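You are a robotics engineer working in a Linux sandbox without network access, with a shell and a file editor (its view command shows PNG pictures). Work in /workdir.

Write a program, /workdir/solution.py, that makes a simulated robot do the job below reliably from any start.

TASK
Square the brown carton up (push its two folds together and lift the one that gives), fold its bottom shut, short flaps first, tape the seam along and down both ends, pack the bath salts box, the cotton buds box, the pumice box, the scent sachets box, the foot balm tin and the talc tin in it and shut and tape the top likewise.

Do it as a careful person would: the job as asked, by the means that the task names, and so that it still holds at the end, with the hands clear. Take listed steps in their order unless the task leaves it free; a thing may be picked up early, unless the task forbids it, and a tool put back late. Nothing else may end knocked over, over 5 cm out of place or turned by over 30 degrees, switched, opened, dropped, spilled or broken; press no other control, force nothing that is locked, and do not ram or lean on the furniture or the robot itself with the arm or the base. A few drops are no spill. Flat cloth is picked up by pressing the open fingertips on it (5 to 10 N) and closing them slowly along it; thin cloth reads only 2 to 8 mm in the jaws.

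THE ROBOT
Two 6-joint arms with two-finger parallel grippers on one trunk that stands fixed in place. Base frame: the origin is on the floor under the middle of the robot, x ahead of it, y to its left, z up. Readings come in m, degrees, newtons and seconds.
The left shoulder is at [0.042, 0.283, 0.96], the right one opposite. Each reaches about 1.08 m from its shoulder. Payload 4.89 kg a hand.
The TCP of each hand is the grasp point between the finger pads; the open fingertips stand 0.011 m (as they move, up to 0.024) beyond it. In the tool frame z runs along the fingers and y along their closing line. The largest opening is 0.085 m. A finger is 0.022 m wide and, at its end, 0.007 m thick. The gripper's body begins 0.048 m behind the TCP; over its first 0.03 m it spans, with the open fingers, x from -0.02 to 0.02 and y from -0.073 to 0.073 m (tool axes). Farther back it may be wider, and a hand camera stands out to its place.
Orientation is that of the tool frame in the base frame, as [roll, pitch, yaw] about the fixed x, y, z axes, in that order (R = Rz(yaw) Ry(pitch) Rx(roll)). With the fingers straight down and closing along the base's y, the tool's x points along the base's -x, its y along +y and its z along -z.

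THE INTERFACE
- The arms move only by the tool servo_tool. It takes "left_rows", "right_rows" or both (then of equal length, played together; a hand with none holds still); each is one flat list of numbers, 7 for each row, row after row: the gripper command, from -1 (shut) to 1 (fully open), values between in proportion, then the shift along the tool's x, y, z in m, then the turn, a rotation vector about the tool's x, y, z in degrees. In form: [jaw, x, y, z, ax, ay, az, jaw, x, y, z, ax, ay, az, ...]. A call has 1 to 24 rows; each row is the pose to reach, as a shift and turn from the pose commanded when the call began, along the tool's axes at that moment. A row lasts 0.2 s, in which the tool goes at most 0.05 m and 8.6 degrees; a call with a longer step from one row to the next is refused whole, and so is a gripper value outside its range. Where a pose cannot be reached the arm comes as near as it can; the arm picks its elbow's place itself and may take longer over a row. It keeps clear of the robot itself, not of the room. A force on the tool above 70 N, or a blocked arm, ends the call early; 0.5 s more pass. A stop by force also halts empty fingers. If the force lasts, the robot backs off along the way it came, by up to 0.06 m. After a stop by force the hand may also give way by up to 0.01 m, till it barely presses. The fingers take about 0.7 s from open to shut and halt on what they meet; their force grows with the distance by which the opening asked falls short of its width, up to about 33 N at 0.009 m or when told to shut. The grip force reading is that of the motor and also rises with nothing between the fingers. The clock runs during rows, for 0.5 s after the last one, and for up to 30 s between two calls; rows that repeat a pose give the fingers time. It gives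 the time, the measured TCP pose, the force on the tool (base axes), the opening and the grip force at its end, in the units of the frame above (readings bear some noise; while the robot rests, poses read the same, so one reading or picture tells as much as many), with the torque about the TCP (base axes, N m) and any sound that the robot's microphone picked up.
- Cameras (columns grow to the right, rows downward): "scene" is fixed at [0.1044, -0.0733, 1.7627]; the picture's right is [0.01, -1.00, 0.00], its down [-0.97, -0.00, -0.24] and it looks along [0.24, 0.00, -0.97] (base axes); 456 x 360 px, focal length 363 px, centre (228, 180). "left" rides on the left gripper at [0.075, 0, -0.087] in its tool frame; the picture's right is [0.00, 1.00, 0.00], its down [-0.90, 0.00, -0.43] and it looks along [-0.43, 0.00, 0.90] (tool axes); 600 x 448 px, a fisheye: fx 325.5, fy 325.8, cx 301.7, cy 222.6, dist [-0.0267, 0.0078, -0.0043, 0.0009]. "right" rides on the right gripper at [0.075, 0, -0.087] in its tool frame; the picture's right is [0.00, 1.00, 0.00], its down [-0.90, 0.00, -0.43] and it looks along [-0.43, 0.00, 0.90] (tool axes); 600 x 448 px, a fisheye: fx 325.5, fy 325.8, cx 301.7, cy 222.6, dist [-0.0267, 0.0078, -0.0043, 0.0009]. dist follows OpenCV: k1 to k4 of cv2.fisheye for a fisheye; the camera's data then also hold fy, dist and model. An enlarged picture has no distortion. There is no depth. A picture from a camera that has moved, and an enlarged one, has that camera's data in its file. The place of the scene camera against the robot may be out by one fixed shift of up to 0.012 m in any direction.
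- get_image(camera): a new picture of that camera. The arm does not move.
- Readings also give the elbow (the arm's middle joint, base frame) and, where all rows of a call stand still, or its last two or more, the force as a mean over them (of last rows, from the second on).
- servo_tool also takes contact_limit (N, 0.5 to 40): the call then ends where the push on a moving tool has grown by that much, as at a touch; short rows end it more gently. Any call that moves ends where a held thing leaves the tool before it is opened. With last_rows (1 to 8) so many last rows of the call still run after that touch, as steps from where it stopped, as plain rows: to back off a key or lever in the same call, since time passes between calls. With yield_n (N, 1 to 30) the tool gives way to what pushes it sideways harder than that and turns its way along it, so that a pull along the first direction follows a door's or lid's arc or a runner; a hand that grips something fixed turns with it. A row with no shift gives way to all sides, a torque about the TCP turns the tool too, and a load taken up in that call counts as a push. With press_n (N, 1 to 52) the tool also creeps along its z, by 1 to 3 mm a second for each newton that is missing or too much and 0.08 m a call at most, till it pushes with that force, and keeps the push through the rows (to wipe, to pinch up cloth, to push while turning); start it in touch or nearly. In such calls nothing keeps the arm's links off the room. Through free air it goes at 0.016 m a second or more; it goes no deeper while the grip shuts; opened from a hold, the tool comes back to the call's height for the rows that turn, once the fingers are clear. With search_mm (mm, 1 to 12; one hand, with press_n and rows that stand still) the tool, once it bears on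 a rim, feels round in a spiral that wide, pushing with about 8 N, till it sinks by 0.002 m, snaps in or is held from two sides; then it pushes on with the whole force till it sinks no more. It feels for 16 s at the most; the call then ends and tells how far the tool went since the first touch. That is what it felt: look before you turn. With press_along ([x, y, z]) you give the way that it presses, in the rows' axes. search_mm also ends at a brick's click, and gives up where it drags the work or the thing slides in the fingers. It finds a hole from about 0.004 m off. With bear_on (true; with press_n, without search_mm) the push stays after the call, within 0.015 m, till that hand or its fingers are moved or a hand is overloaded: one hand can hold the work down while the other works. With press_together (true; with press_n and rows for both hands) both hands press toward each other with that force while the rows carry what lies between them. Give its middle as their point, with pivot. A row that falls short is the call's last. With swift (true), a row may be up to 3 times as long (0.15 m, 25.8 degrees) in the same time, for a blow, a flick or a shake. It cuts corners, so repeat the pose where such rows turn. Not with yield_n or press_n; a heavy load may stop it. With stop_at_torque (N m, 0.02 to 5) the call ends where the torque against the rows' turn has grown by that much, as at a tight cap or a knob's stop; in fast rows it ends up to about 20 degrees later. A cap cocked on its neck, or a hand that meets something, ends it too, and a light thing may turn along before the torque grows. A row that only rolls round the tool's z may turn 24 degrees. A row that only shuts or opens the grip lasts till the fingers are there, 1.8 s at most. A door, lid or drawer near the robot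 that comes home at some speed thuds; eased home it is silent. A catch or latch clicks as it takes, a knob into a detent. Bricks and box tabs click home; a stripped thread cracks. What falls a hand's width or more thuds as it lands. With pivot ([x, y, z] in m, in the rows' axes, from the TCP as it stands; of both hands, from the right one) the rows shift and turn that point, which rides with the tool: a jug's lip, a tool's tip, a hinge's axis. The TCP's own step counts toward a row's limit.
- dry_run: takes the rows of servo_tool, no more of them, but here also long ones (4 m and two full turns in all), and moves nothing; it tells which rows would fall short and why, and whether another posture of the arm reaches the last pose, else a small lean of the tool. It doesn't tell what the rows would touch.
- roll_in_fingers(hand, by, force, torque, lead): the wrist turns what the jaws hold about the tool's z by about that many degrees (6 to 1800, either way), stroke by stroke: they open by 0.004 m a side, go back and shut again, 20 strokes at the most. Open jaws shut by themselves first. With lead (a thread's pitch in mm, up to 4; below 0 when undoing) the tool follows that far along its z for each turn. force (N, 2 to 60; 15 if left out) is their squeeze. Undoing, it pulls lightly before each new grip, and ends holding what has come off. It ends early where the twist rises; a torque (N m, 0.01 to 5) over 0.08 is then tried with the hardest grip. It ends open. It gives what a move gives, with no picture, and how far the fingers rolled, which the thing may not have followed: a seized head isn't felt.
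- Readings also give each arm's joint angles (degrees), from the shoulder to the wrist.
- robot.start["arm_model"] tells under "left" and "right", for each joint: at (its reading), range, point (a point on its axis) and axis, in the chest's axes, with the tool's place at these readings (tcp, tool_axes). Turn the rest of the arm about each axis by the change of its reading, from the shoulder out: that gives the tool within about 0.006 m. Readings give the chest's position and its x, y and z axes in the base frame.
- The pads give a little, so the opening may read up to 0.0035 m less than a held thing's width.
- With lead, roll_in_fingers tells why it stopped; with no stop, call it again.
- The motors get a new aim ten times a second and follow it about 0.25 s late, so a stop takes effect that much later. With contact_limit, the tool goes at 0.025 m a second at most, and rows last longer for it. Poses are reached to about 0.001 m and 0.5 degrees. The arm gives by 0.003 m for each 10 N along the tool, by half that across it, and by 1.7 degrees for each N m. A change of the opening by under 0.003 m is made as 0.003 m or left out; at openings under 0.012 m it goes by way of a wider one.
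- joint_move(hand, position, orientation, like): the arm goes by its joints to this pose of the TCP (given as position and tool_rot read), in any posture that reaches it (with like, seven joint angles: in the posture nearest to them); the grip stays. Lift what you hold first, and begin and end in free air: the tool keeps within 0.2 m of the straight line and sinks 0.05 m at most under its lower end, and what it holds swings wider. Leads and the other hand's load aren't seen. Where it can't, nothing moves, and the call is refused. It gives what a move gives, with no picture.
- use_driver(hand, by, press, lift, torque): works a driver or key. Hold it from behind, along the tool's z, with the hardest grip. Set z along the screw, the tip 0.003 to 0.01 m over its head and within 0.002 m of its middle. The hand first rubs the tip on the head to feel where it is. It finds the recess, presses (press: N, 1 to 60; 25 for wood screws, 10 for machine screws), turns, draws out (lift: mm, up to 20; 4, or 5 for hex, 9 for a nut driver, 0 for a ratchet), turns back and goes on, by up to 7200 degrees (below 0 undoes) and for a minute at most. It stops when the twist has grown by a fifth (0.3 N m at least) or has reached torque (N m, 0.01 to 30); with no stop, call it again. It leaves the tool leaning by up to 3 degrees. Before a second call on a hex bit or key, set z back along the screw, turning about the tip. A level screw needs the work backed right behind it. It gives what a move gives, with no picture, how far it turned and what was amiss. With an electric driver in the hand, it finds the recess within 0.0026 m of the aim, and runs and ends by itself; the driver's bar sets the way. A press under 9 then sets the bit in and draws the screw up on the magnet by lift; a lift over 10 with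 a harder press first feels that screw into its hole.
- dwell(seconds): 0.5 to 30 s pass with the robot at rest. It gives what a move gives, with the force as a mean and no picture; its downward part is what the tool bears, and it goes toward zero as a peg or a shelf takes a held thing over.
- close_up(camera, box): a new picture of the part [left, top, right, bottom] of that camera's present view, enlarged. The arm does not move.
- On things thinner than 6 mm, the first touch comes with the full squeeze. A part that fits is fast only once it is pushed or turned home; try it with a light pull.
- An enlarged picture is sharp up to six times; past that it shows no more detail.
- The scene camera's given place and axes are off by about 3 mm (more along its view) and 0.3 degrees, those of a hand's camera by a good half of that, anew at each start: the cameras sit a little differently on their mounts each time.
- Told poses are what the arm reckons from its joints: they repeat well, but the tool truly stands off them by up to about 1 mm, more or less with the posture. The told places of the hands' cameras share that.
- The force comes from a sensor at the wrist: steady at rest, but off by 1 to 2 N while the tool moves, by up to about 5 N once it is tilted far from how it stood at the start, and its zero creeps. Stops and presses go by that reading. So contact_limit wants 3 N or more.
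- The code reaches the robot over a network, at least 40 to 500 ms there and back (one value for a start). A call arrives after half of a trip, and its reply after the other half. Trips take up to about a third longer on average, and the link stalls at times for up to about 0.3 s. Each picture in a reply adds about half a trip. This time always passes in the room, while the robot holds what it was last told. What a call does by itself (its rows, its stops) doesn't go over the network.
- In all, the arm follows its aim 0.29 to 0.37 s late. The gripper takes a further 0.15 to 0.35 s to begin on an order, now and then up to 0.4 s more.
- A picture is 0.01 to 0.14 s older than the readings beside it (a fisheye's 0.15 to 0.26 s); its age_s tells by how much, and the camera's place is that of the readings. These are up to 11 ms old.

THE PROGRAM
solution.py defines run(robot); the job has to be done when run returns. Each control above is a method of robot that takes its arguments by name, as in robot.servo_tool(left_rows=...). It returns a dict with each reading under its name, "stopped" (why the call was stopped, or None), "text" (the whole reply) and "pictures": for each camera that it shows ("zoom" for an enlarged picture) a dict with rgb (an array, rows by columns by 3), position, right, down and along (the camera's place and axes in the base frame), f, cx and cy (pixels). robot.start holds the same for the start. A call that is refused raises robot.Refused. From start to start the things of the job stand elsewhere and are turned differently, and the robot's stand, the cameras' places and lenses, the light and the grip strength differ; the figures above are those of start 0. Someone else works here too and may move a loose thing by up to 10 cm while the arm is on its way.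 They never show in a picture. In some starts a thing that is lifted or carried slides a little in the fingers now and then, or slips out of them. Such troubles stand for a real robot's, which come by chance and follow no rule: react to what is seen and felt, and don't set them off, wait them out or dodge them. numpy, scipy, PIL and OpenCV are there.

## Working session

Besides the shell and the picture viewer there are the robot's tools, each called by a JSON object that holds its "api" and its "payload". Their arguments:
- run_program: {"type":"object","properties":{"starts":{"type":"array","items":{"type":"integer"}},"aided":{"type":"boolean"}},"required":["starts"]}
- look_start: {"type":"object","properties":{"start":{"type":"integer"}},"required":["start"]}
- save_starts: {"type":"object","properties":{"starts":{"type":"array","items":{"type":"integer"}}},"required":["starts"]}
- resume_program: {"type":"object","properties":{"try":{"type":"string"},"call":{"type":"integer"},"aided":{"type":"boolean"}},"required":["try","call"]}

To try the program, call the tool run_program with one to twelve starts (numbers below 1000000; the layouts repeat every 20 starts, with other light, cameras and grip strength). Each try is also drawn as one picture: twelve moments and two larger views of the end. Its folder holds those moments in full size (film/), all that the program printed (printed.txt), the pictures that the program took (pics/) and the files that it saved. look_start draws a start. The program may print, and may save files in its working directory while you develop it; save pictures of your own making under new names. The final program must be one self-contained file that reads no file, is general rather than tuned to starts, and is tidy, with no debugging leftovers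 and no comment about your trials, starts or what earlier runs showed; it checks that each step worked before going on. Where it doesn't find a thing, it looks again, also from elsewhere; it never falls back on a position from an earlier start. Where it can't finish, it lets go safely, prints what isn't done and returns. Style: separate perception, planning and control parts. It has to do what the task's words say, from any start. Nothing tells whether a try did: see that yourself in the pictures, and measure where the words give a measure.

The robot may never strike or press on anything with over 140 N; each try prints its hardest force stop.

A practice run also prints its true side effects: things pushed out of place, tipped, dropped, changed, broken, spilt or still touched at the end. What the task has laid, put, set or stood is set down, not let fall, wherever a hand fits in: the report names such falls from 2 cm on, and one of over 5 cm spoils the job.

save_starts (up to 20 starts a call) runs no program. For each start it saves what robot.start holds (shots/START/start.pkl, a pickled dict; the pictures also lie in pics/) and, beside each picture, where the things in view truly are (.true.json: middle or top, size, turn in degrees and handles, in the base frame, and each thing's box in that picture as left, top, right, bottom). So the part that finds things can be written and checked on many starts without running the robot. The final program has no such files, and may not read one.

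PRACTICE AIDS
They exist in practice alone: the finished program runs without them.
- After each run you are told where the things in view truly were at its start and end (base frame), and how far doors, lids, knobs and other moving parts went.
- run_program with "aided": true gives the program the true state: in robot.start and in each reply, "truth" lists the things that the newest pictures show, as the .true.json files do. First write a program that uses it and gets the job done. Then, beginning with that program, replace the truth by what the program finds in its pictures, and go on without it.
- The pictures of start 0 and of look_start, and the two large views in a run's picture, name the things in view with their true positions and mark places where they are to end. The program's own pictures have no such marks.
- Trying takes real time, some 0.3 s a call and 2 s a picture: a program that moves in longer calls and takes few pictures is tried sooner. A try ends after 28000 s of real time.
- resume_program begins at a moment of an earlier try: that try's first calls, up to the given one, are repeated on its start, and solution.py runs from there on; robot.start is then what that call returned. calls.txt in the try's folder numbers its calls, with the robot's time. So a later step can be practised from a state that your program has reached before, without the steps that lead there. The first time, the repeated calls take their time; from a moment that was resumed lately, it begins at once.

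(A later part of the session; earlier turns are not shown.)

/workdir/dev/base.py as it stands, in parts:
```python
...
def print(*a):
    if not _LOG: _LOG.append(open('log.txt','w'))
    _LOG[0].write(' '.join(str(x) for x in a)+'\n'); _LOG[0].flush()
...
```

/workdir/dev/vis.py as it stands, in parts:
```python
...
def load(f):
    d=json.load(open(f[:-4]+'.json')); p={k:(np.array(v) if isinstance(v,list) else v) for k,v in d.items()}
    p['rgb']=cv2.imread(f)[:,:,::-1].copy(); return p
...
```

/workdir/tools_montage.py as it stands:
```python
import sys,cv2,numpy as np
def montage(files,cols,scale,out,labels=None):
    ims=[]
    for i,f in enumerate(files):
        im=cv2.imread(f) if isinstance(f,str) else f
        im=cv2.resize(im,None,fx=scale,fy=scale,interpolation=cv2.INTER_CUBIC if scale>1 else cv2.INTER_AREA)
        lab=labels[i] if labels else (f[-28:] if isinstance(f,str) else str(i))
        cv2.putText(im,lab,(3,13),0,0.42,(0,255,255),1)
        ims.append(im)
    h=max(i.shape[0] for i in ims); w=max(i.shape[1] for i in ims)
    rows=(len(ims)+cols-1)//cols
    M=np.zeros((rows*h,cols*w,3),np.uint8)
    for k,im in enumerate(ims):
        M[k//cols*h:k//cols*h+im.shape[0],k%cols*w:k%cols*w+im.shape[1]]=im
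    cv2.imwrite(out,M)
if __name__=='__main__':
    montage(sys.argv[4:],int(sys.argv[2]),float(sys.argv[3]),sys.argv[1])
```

View /workdir/tmp/m.png

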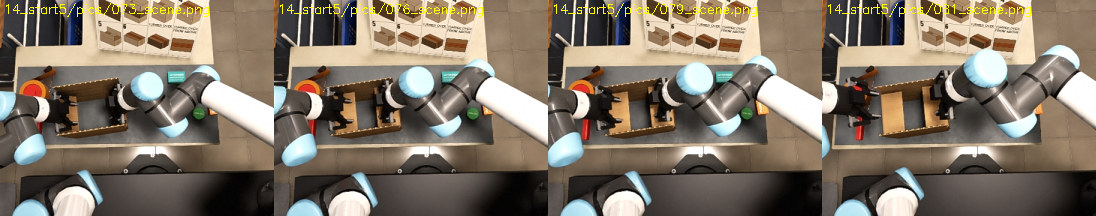

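```bash
cd /workdir; ls; ls dev runs; cat dev/base.py
```

```text
__pycache__
dev
last.sh
lg.sh
mk.sh
pics
runs
shots
solution.py
start0
tmp
tools_montage.py
dev:
base.py
e1.py
e2.py
e3.py
e4.py
e5.py
e6.py
e7.py
e8.py
fl.py
gun.py
sq.py
vis.py

runs:
002_start1
003_start9
004_start1
005_start5
006_start5
007_start5
008_start5
009_start5
010_start5
011_start5
012_start5
013_start5
014_start5
import numpy as np, cv2, json, time
from scipy.spatial.transform import Rotation as Rot
np.set_printoptions(precision=4, suppress=True, linewidth=160)
_LOG=[]
def print(*a):
    if not _LOG: _LOG.append(open('log.txt','w'))
    _LOG[0].write(' '.join(str(x) for x in a)+'\n'); _LOG[0].flush()
def unit(v):
    v=np.asarray(v,float); return v/np.linalg.norm(v)
def rot(axis,deg): return Rot.from_rotvec(unit(axis)*np.radians(deg)).as_matrix()
X,Y,Z=np.eye(3)
def frame(z,y=None,x=None):
    z=unit(z)
    if y is not None:
        y=unit(np.asarray(y,float)-z*np.dot(y,z)); x=np.cross(y,z)
    else:
        x=unit(np.asarray(x,float)-z*np.dot(x,z)); y=np.cross(z,x)
    return np.column_stack([x,y,z])
def rpy(R): return Rot.from_matrix(R).as_euler('xyz',degrees=True)
def ang(Ra,Rb): return np.degrees(Rot.from_matrix(Ra.T@Rb).magnitude())
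class Bot:
    def __init__(s,robot):
        s.r=robot; s.last=robot.start; s.cmd={}; s.jaw={}
        s.truth={}
        s.note(robot.start)
        for h in ('left','right'):
            s.cmd[h]=s.pose(h); s.jaw[h]=float(np.clip(s.last[h+'_opening']/0.0425-1,-1,1))
            if s.last[h+'_grasp_force']>5: s.jaw[h]=-1.0
    def note(s,r):
        if 'left_position' in r:
            s.last=r
            for l in r['text'].split('\n'):
                if not l.startswith(('left_','right_','time_s','chest','left joints','right joints','stopped in')): print('  MSG',l[:200])
        for t in r.get('truth',[]) or []: s.truth[t['name']]=t
        return r
    def pose(s,h):
        return np.array(s.last[h+'_position'],float), Rot.from_euler('xyz',s.last[h+'_tool_rot'],degrees=True).as_matrix()
    def force(s,h): return np.array(s.last[h+'_ft_force'],float)
    def sync(s,h): s.cmd[h]=s.pose(h)
    def rows(s,h,poses):
        p0,R0=s.cmd[h]; out=[]
        for p,R,j in poses:
            out+=[float(j)]+list(map(float,R0.T@(p-p0)))+list(map(float,Rot.from_matrix(R0.T@R).as_rotvec(degrees=True)))
        return out
    def play(s,left=None,right=None,**kw):
        tr={h:v for h,v in (('left',left),('right',right)) if v}
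        n=max(len(v) for v in tr.values())
        tr={h:v+[v[-1]]*(n-len(v)) for h,v in tr.items()}
        for i in range(0,n,24):
            part={h:v[i:i+24] for h,v in tr.items()}
            r=s.note(s.r.servo_tool(**{h+'_rows':s.rows(h,v) for h,v in part.items()},**kw))
            for h,v in part.items():
                s.jaw[h]=v[-1][2]
                if r['stopped']: s.sync(h)
                else: s.cmd[h]=(v[-1][0].copy(),v[-1][1].copy())
            if r['stopped']:
                print('STOP',r['stopped'][:70]); break
        return r
    def path(s,h,way,step=0.045,turn=8.0):
        p0,R0=s.cmd[h]; j0=s.jaw[h]; out=[]
        for w in way:
            p,R,j=(list(w)+[None,None])[:3]
            p=p0 if p is None else np.asarray(p,float); R=R0 if R is None else R; j=j0 if j is None else j
            rv=Rot.from_matrix(R0.T@R).as_rotvec()
            n=int(max(1,np.ceil(np.linalg.norm(p-p0)/step-1e-9),np.ceil(np.degrees(np.linalg.norm(rv))/turn-1e-9)))
            for k in range(1,n+1):
                out.append((p0+(p-p0)*k/n,R0@Rot.from_rotvec(rv*k/n).as_matrix(),j))
            p0,R0,j0=p,R,j
        return out
    def go(s,h,p=None,R=None,j=None,step=0.045,turn=8.0,**kw):
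        return s.play(**{h:s.path(h,[(p,R,j)],step,turn)},**kw)
    def both(s,L,Rr,step=0.045,turn=8.0,**kw):
        return s.play(left=s.path('left',L,step,turn),right=s.path('right',Rr,step,turn),**kw)
    def grip(s,h,j,n=4):
        p,R=s.cmd[h]; return s.play(**{h:[(p,R,j)]*n})
    def pic(s,cam): return s.note(s.r.get_image(camera=cam))['pictures'][cam]
    def zoom(s,cam,box): return s.note(s.r.close_up(camera=cam,box=[float(v) for v in box]))['pictures']['zoom']
    def show(s,tag,*hands):
        for h in hands or ('left','right'):
            p,R=s.pose(h)
            f=lambda v,k=1,d=1:'['+' '.join('%.*f'%(d,x*k) for x in v)+']'
            print(tag,h[0],f(p,1e3),'e',f(p-s.cmd[h][0],1e3),'%.1f'%ang(R,s.cmd[h][1]),'F',f(s.force(h)),'T',f(s.last[h+'_wrist_torque'],1,2),'o%.1f'%(s.last[h+'_opening']*1e3),s.last[h+'_grasp_force'])
CAM_P=np.array([0.075,0,-0.087]); CAM_R=np.column_stack([[0,1,0],[-0.9035,0,-0.4285],[-0.4285,0,0.9035]])
def cam_pose(pos,target,down):
    along=unit(np.asarray(target,float)-pos); d=unit(np.asarray(down,float)-along*np.dot(down,along)); C=np.column_stack([np.cross(d,along),d,along])
    R=Rot.from_matrix(C@CAM_R.T).as_matrix(); return np.asarray(pos,float)-R@CAM_P,R
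DOWN=frame(-Z,y=Y)

ZB=0.748
def walls(b,cam='scene',box=None):
    b.truth={}
    if box: b.zoom(cam,box)
    else: b.pic(cam)
    sh=lambda k:''.join(w[0] if w not in('back','bottom') else {'back':'k','bottom':'B'}[w] for w in k.split()[2:]) or 'C'
    print('   ',' '.join('%s=%s'%(sh(k),v.get('now') if 'now' in v else (v.get('centre') or v.get('top'),v.get('yaw'),v.get('tilt'))) for k,v in sorted(b.truth.items()) if k.startswith('brown')))
```

```bash
cd /workdir; cat dev/sq.py dev/fl.py dev/e8.py dev/gun.py; cat mk.sh lg.sh last.sh
```

```text
def tipl(j): return 0.011+0.013*np.sqrt(max(0,1-((j+1)/2)**2.2)) if j<1 else 0.011
def square5(b,robot):
    c=np.array([0.444,0.254,ZB])
    RL=frame(-Z,x=Y); RR=frame(-Z,x=-Y)
    j=0.2; tip=0.0206
    b.both([(c+[0,0.19,0.12],RL,j)],[(c+[0,-0.11,0.1],RR,j),(c+[0,-0.11,0.045],RR,j)])
    b.go('right',c+[0,-0.11,0.02],contact_limit=4)
    b.go('right',b.cmd['right'][0]-0.0025*Z,step=0.001); b.show('press','right')
    b.go('right',b.cmd['right'][0]+0.03*Y,step=0.006); b.show('drag','right')
    b.go('right',b.cmd['right'][0]+0.03*Z); walls(b)
    c=np.array(b.truth['brown carton']['centre'])*[1,1,0]+ZB*Z
    S=c+[0,0.11,0]; Hb=c+[0,-0.11,0.003]; M=c+[0,-0.26,0]
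    h=tip+0.0015
    b.both([(S+[0,0.022,0.06],RL),(S+[0,0.022,h],)],[(M+[0,-0.022,0.06],),(M+[0,-0.022,h],)])
    b.both([(S+[0,0.0075,h],RL)],[(M+[0,-0.0075,h],RR)],step=0.005); b.show('push')
    def poses(a,bb,pre):
        ar,br=np.radians([a,bb])
        ps=Hb+[0,0.22*np.cos(ar),0.22*np.sin(ar)]; pm=Hb+[0,-0.15*np.cos(br),0.15*np.sin(br)]
        d=unit(ps-pm); t=0.003*np.sin(np.radians(a+bb)/2)
        R1=rot(X,-max(0,bb-70))@RL; R2=rot(X,max(0,a-70))@RR
        return (ps+d*(t-pre)+R1@np.array([0.011,0,-tip+0.0025]),R1,j),(pm-d*(t-pre)+R2@np.array([0.011,0,-tip+0.0015]),R2,j)
    def through(keys):
        keys=np.array(keys,float); L=[];Rr=[]
        for k0,k1 in zip(keys[:-1],keys[1:]):
            n=int(np.ceil(max(abs(k1[0]-k0[0])/2,abs(k1[1]-k0[1])/3)))
            for i in range(1,n+1):
                l,r=poses(*(k0+(k1-k0)*i/n)); L.append(l); Rr.append(r)
        b.play(left=L,right=Rr); b.show('a%d b%d'%tuple(keys[-1][:2]))
    through([(2,0,.0035),(10,0,.003),(22,0,.001),(30,5,0.001),(33,20,0.001),(35,40,0.001),(38,52,0.001),(42,68,.001),(45,85,.001),(46,89,.001)]); walls(b)
    through([(46,89,.001),(38,70,.001),(20,70,.001),(6,72,.001),(3,66,0)]); 
    b.both([(b.cmd['left'][0]+[0,0.015,0],),(b.cmd['left'][0]+[0,0.015,0.12],)],[(b.cmd['right'][0]+[0,-0.04,0],),(b.cmd['right'][0]+[0,-0.06,0.03],)],step=0.01); walls(b)
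def quarter(b,robot,c,a,half,h0,h1,sign,tau=52,j=0.3,squeeze=0.0025):
    """a: axis to left hand; c: centre xy on board; rotation by sign*90 about a"""
    tip=0.0198; t=np.radians(tau)
    def pose(side,phi,gap,dz=0,lift=True):
        f=np.radians(phi); Q=rot(a,sign*(phi-45)); n=a*side
        back=n*np.cos(t)+Q@Z*np.sin(t); x=unit(n-back*np.dot(n,back)); R=frame(-back,x=x)
        h=h0*np.cos(f)+h1*np.sin(f)+dz
        return (c+h*Z+n*(half+gap)+0.011*x+back*tip,R,j)
    b.both([pose(1,0,0.035,0.08),pose(1,0,0.035)],[pose(-1,0,0.045,0.08),pose(-1,0,0.045)]); b.show('q ready')
    f0={h:b.force(h) for h in ('left','right')}
    def rel(tag): print(tag,b.force('left')-f0['left'],b.force('right')-f0['right'])
    b.both([pose(1,0,0.0)],[pose(-1,0,0.0)],step=0.005); rel('touch')
    b.both([pose(1,0,-squeeze)],[pose(-1,0,-squeeze)],step=0.002); rel('squeeze'); walls(b)
    ph=np.arange(0,91,5); dz=[0.008]*len(ph)
    b.play(left=[pose(1,p,-squeeze,d) for p,d in zip(ph,dz)],right=[pose(-1,p,-squeeze,d) for p,d in zip(ph,dz)]); rel('turned'); walls(b)
    b.both([pose(1,90,-squeeze,0)],[pose(-1,90,-squeeze,0)],step=0.002); rel('down')
    b.both([pose(1,90,0.03)],[pose(-1,90,0.03)],step=0.005); walls(b)
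    b.both([pose(1,90,0.05,0.1)],[pose(-1,90,0.05,0.1)])
def centre(b):
    T=b.truth; g=lambda n:np.array(T[n]['centre']) if n in T else None
    for p,q in (('brown carton left wall','brown carton right wall'),('brown carton','brown carton back wall')):
        if g(p) is not None and g(q) is not None: return (g(p)+g(q))/2
def T(b,n): return b.truth['brown carton '+n]
def flap_pose(piv,out,beta,lever,lean,j,tip,gap=0.0,cam=1):
    be=np.radians(beta); d=Z*np.cos(be)-out*np.sin(be); n=out*np.cos(be)+Z*np.sin(be)
    l=np.radians(lean); back=Z*np.cos(l)+out*np.sin(l); x=out*np.cos(l)-Z*np.sin(l)
    return (piv+d*lever+n*(0.0015+gap+0.011*abs(np.dot(x,n)))+back*tip,frame(-back,x=x*cam),j)
def flaps(b,names):
    c=(np.array(T(b,names[0])['pivot'])+T(b,names[1])['pivot'])/2; res=[]
    for n in names:
        p=np.array(T(b,n)['pivot']); o=unit(np.cross(T(b,n)['axis'],Z)); o*=np.sign(np.dot(o,p-c)); res.append((p,o))
    return res
def lookall(b):
    T0=dict(b.truth); walls(b); T0.update(b.truth); b.truth=T0
def run(robot):
    b=Bot(robot); j=0.4; tip=0.0187
    (pl,ol),(pr,orr)=flaps(b,['left bottom flap','right bottom flap'])
    e=unit(pl-pr)
    def P(be,k=1,gap=0,lev=0.062):
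        o=unit(ol*(1-k)+e*k)
        return flap_pose(pl,o,be,lev,25,j,tip,gap),flap_pose(pr,-o,be,lev,25,j,tip,gap)
    l,r=P(0,0,0.02); b.both([l],[r]); b.note(robot.dwell(seconds=0.5)); f0=[b.force('left'),b.force('right')]
    def arc(b0,b1,k0=1,k1=1):
        n=max(4,int(abs(b1-b0)/5)+1); s=list(zip(np.linspace(b0,b1,n),np.linspace(k0,k1,n)))
        r=b.play(left=[P(*x)[0] for x in s],right=[P(*x)[1] for x in s]); b.note(robot.dwell(seconds=0.5)); print(b1,b.force('left')-f0[0],b.force('right')-f0[1]); lookall(b)
        return not r['stopped'] and np.linalg.norm(b.force('left')-f0[0])<25
    arc(0,3,0,0); arc(3,6,0,1)
    for b0,b1 in [(6,15),(15,35),(35,60),(60,80),(80,95),(95,115),(115,130),(130,142)]:
        if not arc(b0,b1): break
    arc(b1,90); arc(90,60)
    b.both([(b.cmd['left'][0]+0.08*Z+0.03*ol,)],[(b.cmd['right'][0]+0.08*Z+0.03*orr,)],step=0.02); lookall(b)
ROLLER=np.array([0.1412,-0.0497,0.0])
def gun_axes(e,al):
    a=np.radians(al); u=e*np.cos(a)-Z*np.sin(a); v=-e*np.sin(a)-Z*np.cos(a)
    return np.column_stack([u,v,np.cross(u,v)])
def gun_tool(r,e,al,grip,Rg):
    G=gun_axes(e,al); return r+G@(grip-ROLLER),G@Rg
def roller_now(b,grip,Rg):
    p,R=b.pose('left'); return p+R@Rg.T@(ROLLER-grip)
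def aim(b,cam,P,half):
    pic=b.last_pic.get(cam)
def zoom_at(b,h,P,half):
    p,R=b.pose(h); q=CAM_R.T@(R.T@(P-p)-CAM_P); r=np.hypot(q[0],q[1]); th=np.arctan2(r,q[2]); uv=np.array([301.7,222.6])+325.5*th*q[:2]/r
    uv=np.clip(uv,[half*1.33,half],[600-half*1.33,448-half])
    return b.zoom(h,[uv[0]-half*1.33,uv[1]-half,uv[0]+half*1.33,uv[1]+half])
#!/bin/bash
cat dev/base.py "$@" > solution.py; python3 -m py_compile solution.py
#!/bin/bash
d=${1:-$(./last.sh)}; date; cat $d/log.txt | sed 's/i=(.*None)//; s/ T \[[^o]*o/ o/; s/ e \[[^F]*F/ F/; s/[a-z][Bt]f=-\?0.[0-3] *//g; s/STOP stopped in row/STOP/; s/: the force on the tool changed.*//' | cut -c1-${2:-220}
#!/bin/bash
ls -d runs/* | tail -1
```

```bash
cd /workdir; ls runs/014_start5 runs/014_start5/pics | head -60; tail -5 runs/014_start5/calls.txt; ./lg.sh runs/014_start5 200 | tail -8; cat shots/5/pics/*scene*.true.json | head -c 5000
```

```text
runs/014_start5:
calls.txt
film
film.png
log.txt
pics
printed.txt
solution.py

runs/014_start5/pics:
040_scene.json
040_scene.png
046_scene.json
046_scene.png
049_scene.json
049_scene.png
052_scene.json
052_scene.png
055_scene.json
055_scene.png
058_scene.json
058_scene.png
061_scene.json
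061_scene.png
064_scene.json
064_scene.png
067_scene.json
067_scene.png
070_scene.json
070_scene.png
073_scene.json
073_scene.png
076_scene.json
076_scene.png
079_scene.json
079_scene.png
081_scene.json
081_scene.png
66 93.3 s servo_tool
67 94.5 s dwell
68 94.6 s get_image
69 96.5 s servo_tool
70 96.7 s get_image
    C=([0.323, 0.25, 0.874], -83.0, 90) kw=91.3 ftf=0.9  lBf=131.9 lw=88.7 rBf=127.4 rw=88.7
142 [-0.3 -2.7  1.4] [-1.2  2.3  2.1]
    C=([0.323, 0.25, 0.874], -83.0, 90) kw=91.3 ftf=0.7  lBf=144.4 lw=88.7 rBf=139.4 rw=88.7
90 [-0.6 -0.2 -1. ] [-0.1  0.2  0.6]
    C=([0.323, 0.25, 0.874], -82.0, 90) ktf=0.5 kw=91.9 lBf=91.0 lw=88.1 rBf=90.1 rw=88.1
60 [-0.6 -0.6 -1. ] [-0.5  0.5  0. ]
    C=([0.323, 0.25, 0.874], -82.0, 90) ktf=0.5 kw=91.9 lBf=82.6 lw=88.1 rBf=79.7 rw=88.1
    C=([0.323, 0.25, 0.874], -82.0, 90) ktf=0.5 kw=91.9 ftf=0.7  lBf=82.6 lw=88.1 rBf=79.7 rw=88.1
{"time_s": 0.0, "things": [{"name": "brown carton", "centre": [0.444, 0.254, 0.75], "size": [0.22, 0.101, 0.004], "yaw": -90.0, "tilt": 0, "foot_top_z": [0.748, 0.751]}, {"name": "bath salts box", "centre": [0.525, -0.189, 0.766], "size": [0.078, 0.05, 0.036], "yaw": -170.0, "tilt": 0, "foot_top_z": [0.748, 0.784], "box": [327, 123, 356, 159]}, {"name": "brown carton inside", "top": [0.4, 0.255, 0.826], "size": [0.208, 0.138], "yaw": -90.0}, {"name": "cotton buds box", "centre": [0.557, -0.069, 0.764], "size": [0.072, 0.046, 0.032], "yaw": -90.0, "tilt": 0, "foot_top_z": [0.748, 0.78], "box": [278, 119, 309, 140]}, {"name": "pumice box", "centre": [0.43, -0.219, 0.762], "size": [0.07, 0.044, 0.028], "yaw": 6.0, "tilt": 0, "foot_top_z": [0.748, 0.776], "box": [343, 162, 368, 192]}, {"name": "scent sachets box", "centre": [0.437, -0.064, 0.763], "size": [0.064, 0.048, 0.03], "yaw": 82.0, "tilt": 0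, "foot_top_z": [0.748, 0.778], "box": [279, 164, 308, 188]}, {"name": "foot balm tin", "centre": [0.399, -0.153, 0.763], "size": [0.05, 0.05, 0.03], "yaw": 80.0, "tilt": 0, "foot_top_z": [0.748, 0.778], "box": [319, 179, 341, 200]}, {"name": "talc tin", "centre": [0.367, -0.079, 0.767], "size": [0.044, 0.044, 0.038], "yaw": -113.0, "tilt": 0, "foot_top_z": [0.748, 0.786], "box": [292, 194, 312, 213]}, {"name": "red tape gun", "centre": [0.458, 0.516, 0.777], "size": [0.307, 0.125, 0.058], "yaw": -2.0, "tilt": 0, "foot_top_z": [0.748, 0.806], "handles": [[0.364, 0.503, 0.777]], "box": [32, 109, 94, 234]}, {"name": "brown carton left top flap", "centre": [0.53, 0.289, 0.756], "handles": [[0.559, 0.289, 0.756]], "moves": "turns", "axis": [0.01, 1.0, -0.03], "pivot": [0.491, 0.289, 0.756], "now": 0.0, "shut_open": [90.0, 0.0], "box": [126, 129, 182, 159]}, {"name": "brown carton front top flap", "centre": [0.533, 0.254, 0.75], "handles": [[0.563, 0.253, 0.75]], "moves": "turns", "axis": [-0.01, -1.0, 0.0], "pivot": [0.495, 0.254, 0.75], "now": 0.0, "shut_open": [90.0, 0.0], "box": [127, 128, 184, 157]}, {"name": "brown carton right top flap", "centre": [0.528, 0.069, 0.752], "handles": [[0.558, 0.068, 0.752]], "moves": "turns", "axis": [-0.01, -1.0, 0.03], "pivot": [0.49, 0.069, 0.752], "now": -0.0, "shut_open": [90.0, 0.0]}, {"name": "carton leaflet", "centre": [0.771, 0.047, 0.873], "size": [0.42, 0.193, 0.265], "yaw": -97.0, "tilt": 0, "foot_top_z": [0.74, 1.005], "box": [157, 0, 349, 98]}, {"name": "brown carton left wall", "centre": [0.445, 0.29, 0.756], "moves": "turns", "axis": [-1.0, 0.01, 0.0], "pivot": [0.444, 0.215, 0.757], "now": 2.0, "shut_open": [90.0, 0.0], "box": [123, 157, 183, 196]}, {"name": "brown carton right wall", "centre": [0.443, 0.069, 0.752], "moves":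 "turns", "axis": [-1.0, 0.01, 0.0], "pivot": [0.443, 0.144, 0.751], "now": 2.0, "shut_open": [90.0, 0.0]}, {"name": "brown carton back top flap", "centre": [0.532, 0.104, 0.759], "handles": [[0.562, 0.104, 0.759]], "moves": "turns", "axis": [0.01, 1.0, 0.0], "pivot": [0.494, 0.104, 0.759], "now": 0.0, "shut_open": [90.0, 0.0], "box": [184, 126, 268, 156]}]}
```

View /workdir/runs/014_start5/film.png

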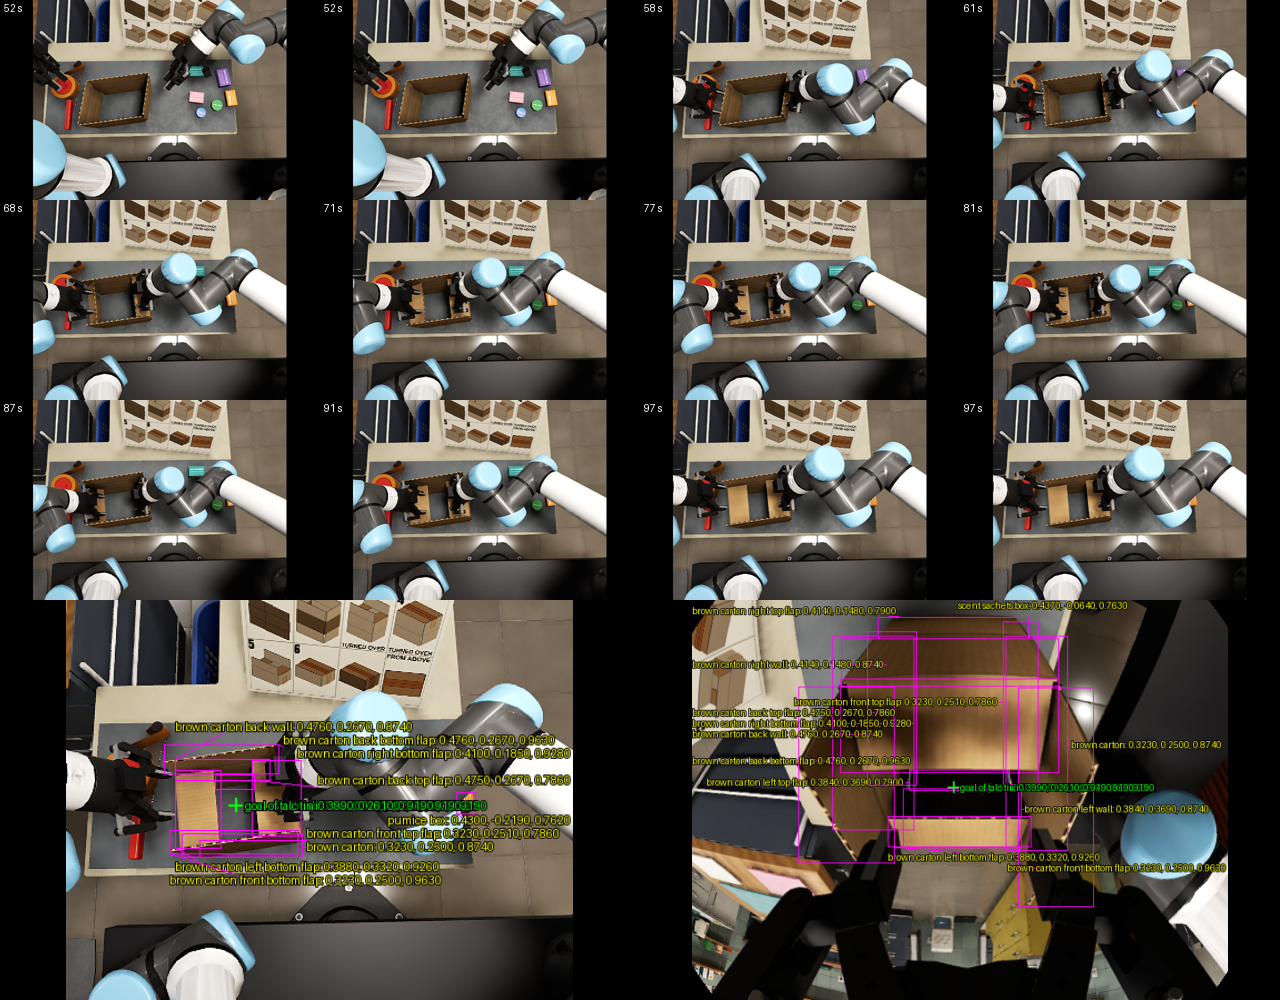

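```bash
cd /workdir; ls runs/002_start1/pics runs/003_start9/pics runs/004_start1/pics | grep png | tr '\n' ' '; ls tmp | tr '\n' ' '; cat dev/e5.py; cat dev/vis.py
```

```text
000_left.png 000_right.png 000_scene.png 000_left.png 000_right.png 000_scene.png 001_zoom.png 002_zoom.png 003_zoom.png 004_zoom.png 005_zoom.png 006_zoom.png 000_left.png 000_right.png 000_scene.png 002_left.png 003_zoom.png 004_zoom.png 006_zoom.png 009_zoom.png 011_zoom.png 014_zoom.png a.py m.png m2.png def run(robot):
    b=Bot(robot)
    g=np.array([0.458,0.516,0.777]); G=rot(Z,-2)
    grip=np.array([-0.055,-0.0165,0.0]); Rg=DOWN
    p=g+G@grip; R=G@Rg
    cp,cR=cam_pose(np.array([0.22,0.17,0.90]),[0.44,0.24,0.78],X)
    b.both([(p+0.1*Z,R,0.3),(p,R,0.3)],[(np.array([0.4,-0.1,1.0]),cR),(cp,cR)]); b.show('at')
    b.grip('left',-1); b.show('grip','left'); b.pic('left')
    b.go('left',p+0.03*Z,step=0.015); b.note(robot.dwell(seconds=1)); b.show('lift','left'); b.pic('scene'); print(b.truth.get('red tape gun'))
    b.go('left',p+0.24*Z)
    e=-Y; r=np.array([0.444,0.33,0.80])
    b.go('left',*gun_tool(r,e,70,grip,Rg)); b.note(robot.dwell(seconds=1)); b.show('over','left'); print(b.last['left_joint angles']); zoom_at(b,'right',r+0.03*Z,110); print(b.truth.get('red tape gun'))
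    b.go('left',*gun_tool(r-0.04*Z,e,70,grip,Rg),contact_limit=5); b.show('touch','left'); r=roller_now(b,grip,Rg); print('roller',r)
    zoom_at(b,'right',r,50)
    al=b.cmd['left'][1].T@-Z
    b.play(left=[b.cmd['left']+(-1,)]*8,press_n=8,press_along=list(al)); b.show('press','left')
    b.cmd['left']=(b.pose('left')[0]-0.0012*Z,b.cmd['left'][1])
    for k in range(4):
        b.go('left',b.cmd['left'][0]+0.03*e,step=0.006); b.show('roll','left'); r=roller_now(b,grip,Rg); print('roller',r, b.last['text'].split('\n')[0])
        if k in(0,3): zoom_at(b,'right',r,70)
    walls(b)
    r=r+0.02*Z+0.01*e
    b.go('left',*gun_tool(r,e,70,grip,Rg),step=0.006); b.show('up','left'); zoom_at(b,'right',r,60)
    for a in (90,110,125,140,155):
        b.play(left=[gun_tool(r,e,x,grip,Rg)+(-1,) for x in np.arange(a-(20 if a<120 else 15),a+1,2.5)[1:]]); b.show('tilt%d'%a,'left'); zoom_at(b,'right',r,60)
        if a==125: r=r+0.02*Z
    print(b.last['text'])
import numpy as np, cv2, json
np.set_printoptions(precision=4, suppress=True, linewidth=160)
def load(f):
    d=json.load(open(f[:-4]+'.json')); p={k:(np.array(v) if isinstance(v,list) else v) for k,v in d.items()}
    p['rgb']=cv2.imread(f)[:,:,::-1].copy(); return p
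def axes(p):
    C=np.column_stack([p['right'],p['down'],p['along']]).astype(float); u,s,vt=np.linalg.svd(C); return u@vt
def project(p,P):
    P=np.asarray(P,float); q=(P-p['position'])@axes(p)
    if p.get('model')=='fisheye':
        r=np.hypot(q[...,0],q[...,1]); th=np.arctan2(r,q[...,2]); k=p['dist']
        d=th*(1+k[0]*th**2+k[1]*th**4+k[2]*th**6+k[3]*th**8)/np.maximum(r,1e-9)
        return np.stack([p['cx']+p['f']*d*q[...,0],p['cy']+p['fy']*d*q[...,1]],-1)
    z=np.maximum(q[...,2],1e-6)
    return np.stack([p['cx']+p['f']*q[...,0]/z,p['cy']+p['f']*q[...,1]/z],-1)
def ray(p,uv):
    uv=np.asarray(uv,float); a=(uv[...,0]-p['cx'])/p['f']; b=(uv[...,1]-p['cy'])/p.get('fy',p['f'])
    if p.get('model')=='fisheye':
        d=np.hypot(a,b); th=d.copy(); k=p['dist']
        for _ in range(8): th=d/(1+k[0]*th**2+k[1]*th**4+k[2]*th**6+k[3]*th**8)
        s=np.sin(th)/np.maximum(d,1e-9); q=np.stack([a*s,b*s,np.cos(th)],-1)
    else: q=np.stack([a,b,np.ones_like(a)],-1)
    return q@axes(p).T
def hit(p,uv,z):
    d=ray(p,uv); return p['position']+d*((z-p['position'][2])/d[...,2])[...,None]
def rect(p,o,ex,ey,w,h,res):
    j,i=np.meshgrid(np.arange(int(w/res)),np.arange(int(h/res)))
    P=np.asarray(o,float)+j[...,None]*res*np.asarray(ex,float)+i[...,None]*res*np.asarray(ey,float)
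    uv=project(p,P).astype(np.float32)-0.5
    return cv2.remap(p['rgb'],uv[...,0],uv[...,1],cv2.INTER_LINEAR)
def grid(im,res,x0,y0,step=0.01,sy=1):
    im=im.copy(); ov=im.copy(); n=step/res
    for k in range(int(im.shape[1]/n)+1):
        cv2.line(ov,(int(k*n),0),(int(k*n),im.shape[0]),(0,255,0),1)
        if k%2==0: cv2.putText(im,'%d'%round((x0+k*step)*1000),(int(k*n)+1,10),0,0.35,(255,255,0),1)
    for k in range(int(im.shape[0]/n)+1):
        cv2.line(ov,(0,int(k*n)),(im.shape[1],int(k*n)),(0,255,0),1)
        if k%2==0: cv2.putText(im,'%d'%round((y0+sy*k*step)*1000),(1,int(k*n)-1),0,0.35,(255,255,0),1)
    return cv2.addWeighted(im,0.8,ov,0.2,0)
```

```bash
cd /workdir; python3 tools_montage.py tmp/m.png 2 1.2 runs/003_start9/pics/001_zoom.png runs/003_start9/pics/002_zoom.png runs/003_start9/pics/003_zoom.png runs/003_start9/pics/004_zoom.png
```

```text
(no output)
```

View /workdir/tmp/m.png

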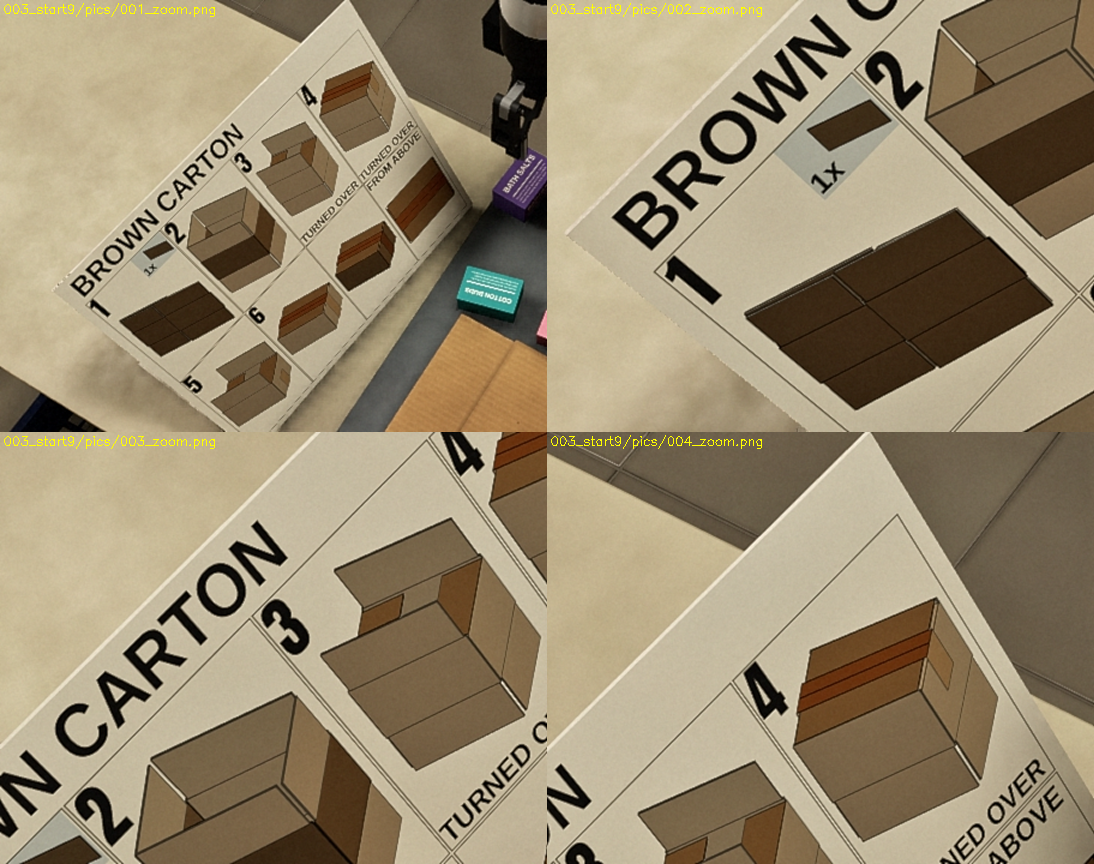

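```bash
cd /workdir; python3 -c "
import pickle,numpy as np
np.set_printoptions(precision=4,suppress=True,linewidth=160)
for k in (5,7):
  s=pickle.load(open(f'shots/{k}/start.pkl','rb'))
  print([x for x in s.keys()])
  m=s['arm_model']
  for h in ('left','right'):
    print(h, m[h].keys() if isinstance(m[h],dict) else '')
    for kk,v in m[h].items():
      if isinstance(v,list) and isinstance(v[0],dict):
        for j in v: print('  ',j)
      else: print('  ',kk,v)
  print(s['text'][-400:])
  break
"; cat runs/014_start5/printed.txt | head
```

```text
['stopped', 'text', 'time_s', 'left_position', 'left_tool_rot', 'left_ft_force', 'left_wrist_torque', 'left_opening', 'left_grasp_force', 'left_joint angles', 'left_elbow', 'right_position', 'right_tool_rot', 'right_ft_force', 'right_wrist_torque', 'right_opening', 'right_grasp_force', 'right_joint angles', 'right_elbow', 'chest position', 'chest axes', 'pictures', 'arm_model']
left dict_keys(['at', 'range', 'point', 'axis', 'slides', 'tcp', 'tool_axes'])
   at [-13.4, 9.73, 0.0, 93.81, 103.52, 89.99, -13.39]
   range [[-170.0, 170.0], [-95.0, 112.0], [0.0, 0.0], [2.0, 164.0], [-66.0, 273.0], [-170.0, 170.0], [-175.0, 175.0]]
   point [[0.06, 0.42, 0.0], [0.092, 0.2858, 0.0], [0.092, 0.2858, 0.0], [0.1315, 0.4298, 0.4189], [0.5022, 0.5182, 0.3271], [0.5316, 0.3946, 0.3271], [0.6289, 0.4178, 0.2271]]
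   axis [[0.0, 0.0, -1.0], [-0.2318, 0.9728, 0.0], [0.0, 0.0, 0.0], [-0.2318, 0.9728, 0.0], [0.2318, -0.9728, 0.0], [0.9728, 0.2318, -0.0003], [0.0003, 0.0003, 1.0]]
   slides [False, False, False, False, False, False, False]
   tcp [0.6288, 0.4177, 0.0851]
   tool_axes [[-1.0, -0.0002, 0.0003], [-0.0002, 1.0, -0.0003], [-0.0003, -0.0003, -1.0]]
right dict_keys(['at', 'range', 'point', 'axis', 'slides', 'tcp', 'tool_axes'])
   at [16.82, 9.0, 0.0, 95.29, 104.3, 90.03, 16.77]
   range [[-170.0, 170.0], [-95.0, 112.0], [0.0, 0.0], [2.0, 164.0], [-66.0, 273.0], [-170.0, 170.0], [-175.0, 175.0]]
   point [[0.06, -0.42, 0.0], [0.0201, -0.2879, 0.0], [0.0201, -0.2879, 0.0], [0.1216, -0.3941, 0.4198], [0.4853, -0.2842, 0.323], [0.4485, -0.1626, 0.323], [0.5443, -0.1337, 0.223]]
   axis [[0.0, 0.0, 1.0], [-0.2893, 0.9572, 0.0], [0.0, 0.0, 0.0], [-0.2893, 0.9572, 0.0], [0.2893, -0.9572, 0.0], [-0.9572, -0.2893, -0.0001], [0.0003, -0.0005, -1.0]]
   slides [False, False, False, False, False, False, False]
   tcp [0.5443, -0.1338, 0.0809]
   tool_axes [[-1.0, -0.0007, -0.0003], [-0.0007, 1.0, -0.0005], [0.0003, -0.0005, -1.0]]
1.3788]
right_position: [0.5444, -0.1338, 1.0409]
right_tool_rot: [-180.0, 0.0, -180.0]
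right_ft_force: [0.0, 0.0, 0.0]
right_wrist_torque: [0.0, 0.0, 0.0]
right_opening: 0.0851
right_grasp_force: 0.2
right_joint angles: [16.8, 9.0, 0.0, 95.3, 104.3, 90.0, 16.8]
right_elbow: [0.122, -0.3938, 1.38]
chest position: [-0.0, -0.0001, 0.96]
chest axes: [[1.0, 0.0, 0.0], [0.0, 1.0, 0.0], [0.0, 0.0, 1.0]]
```

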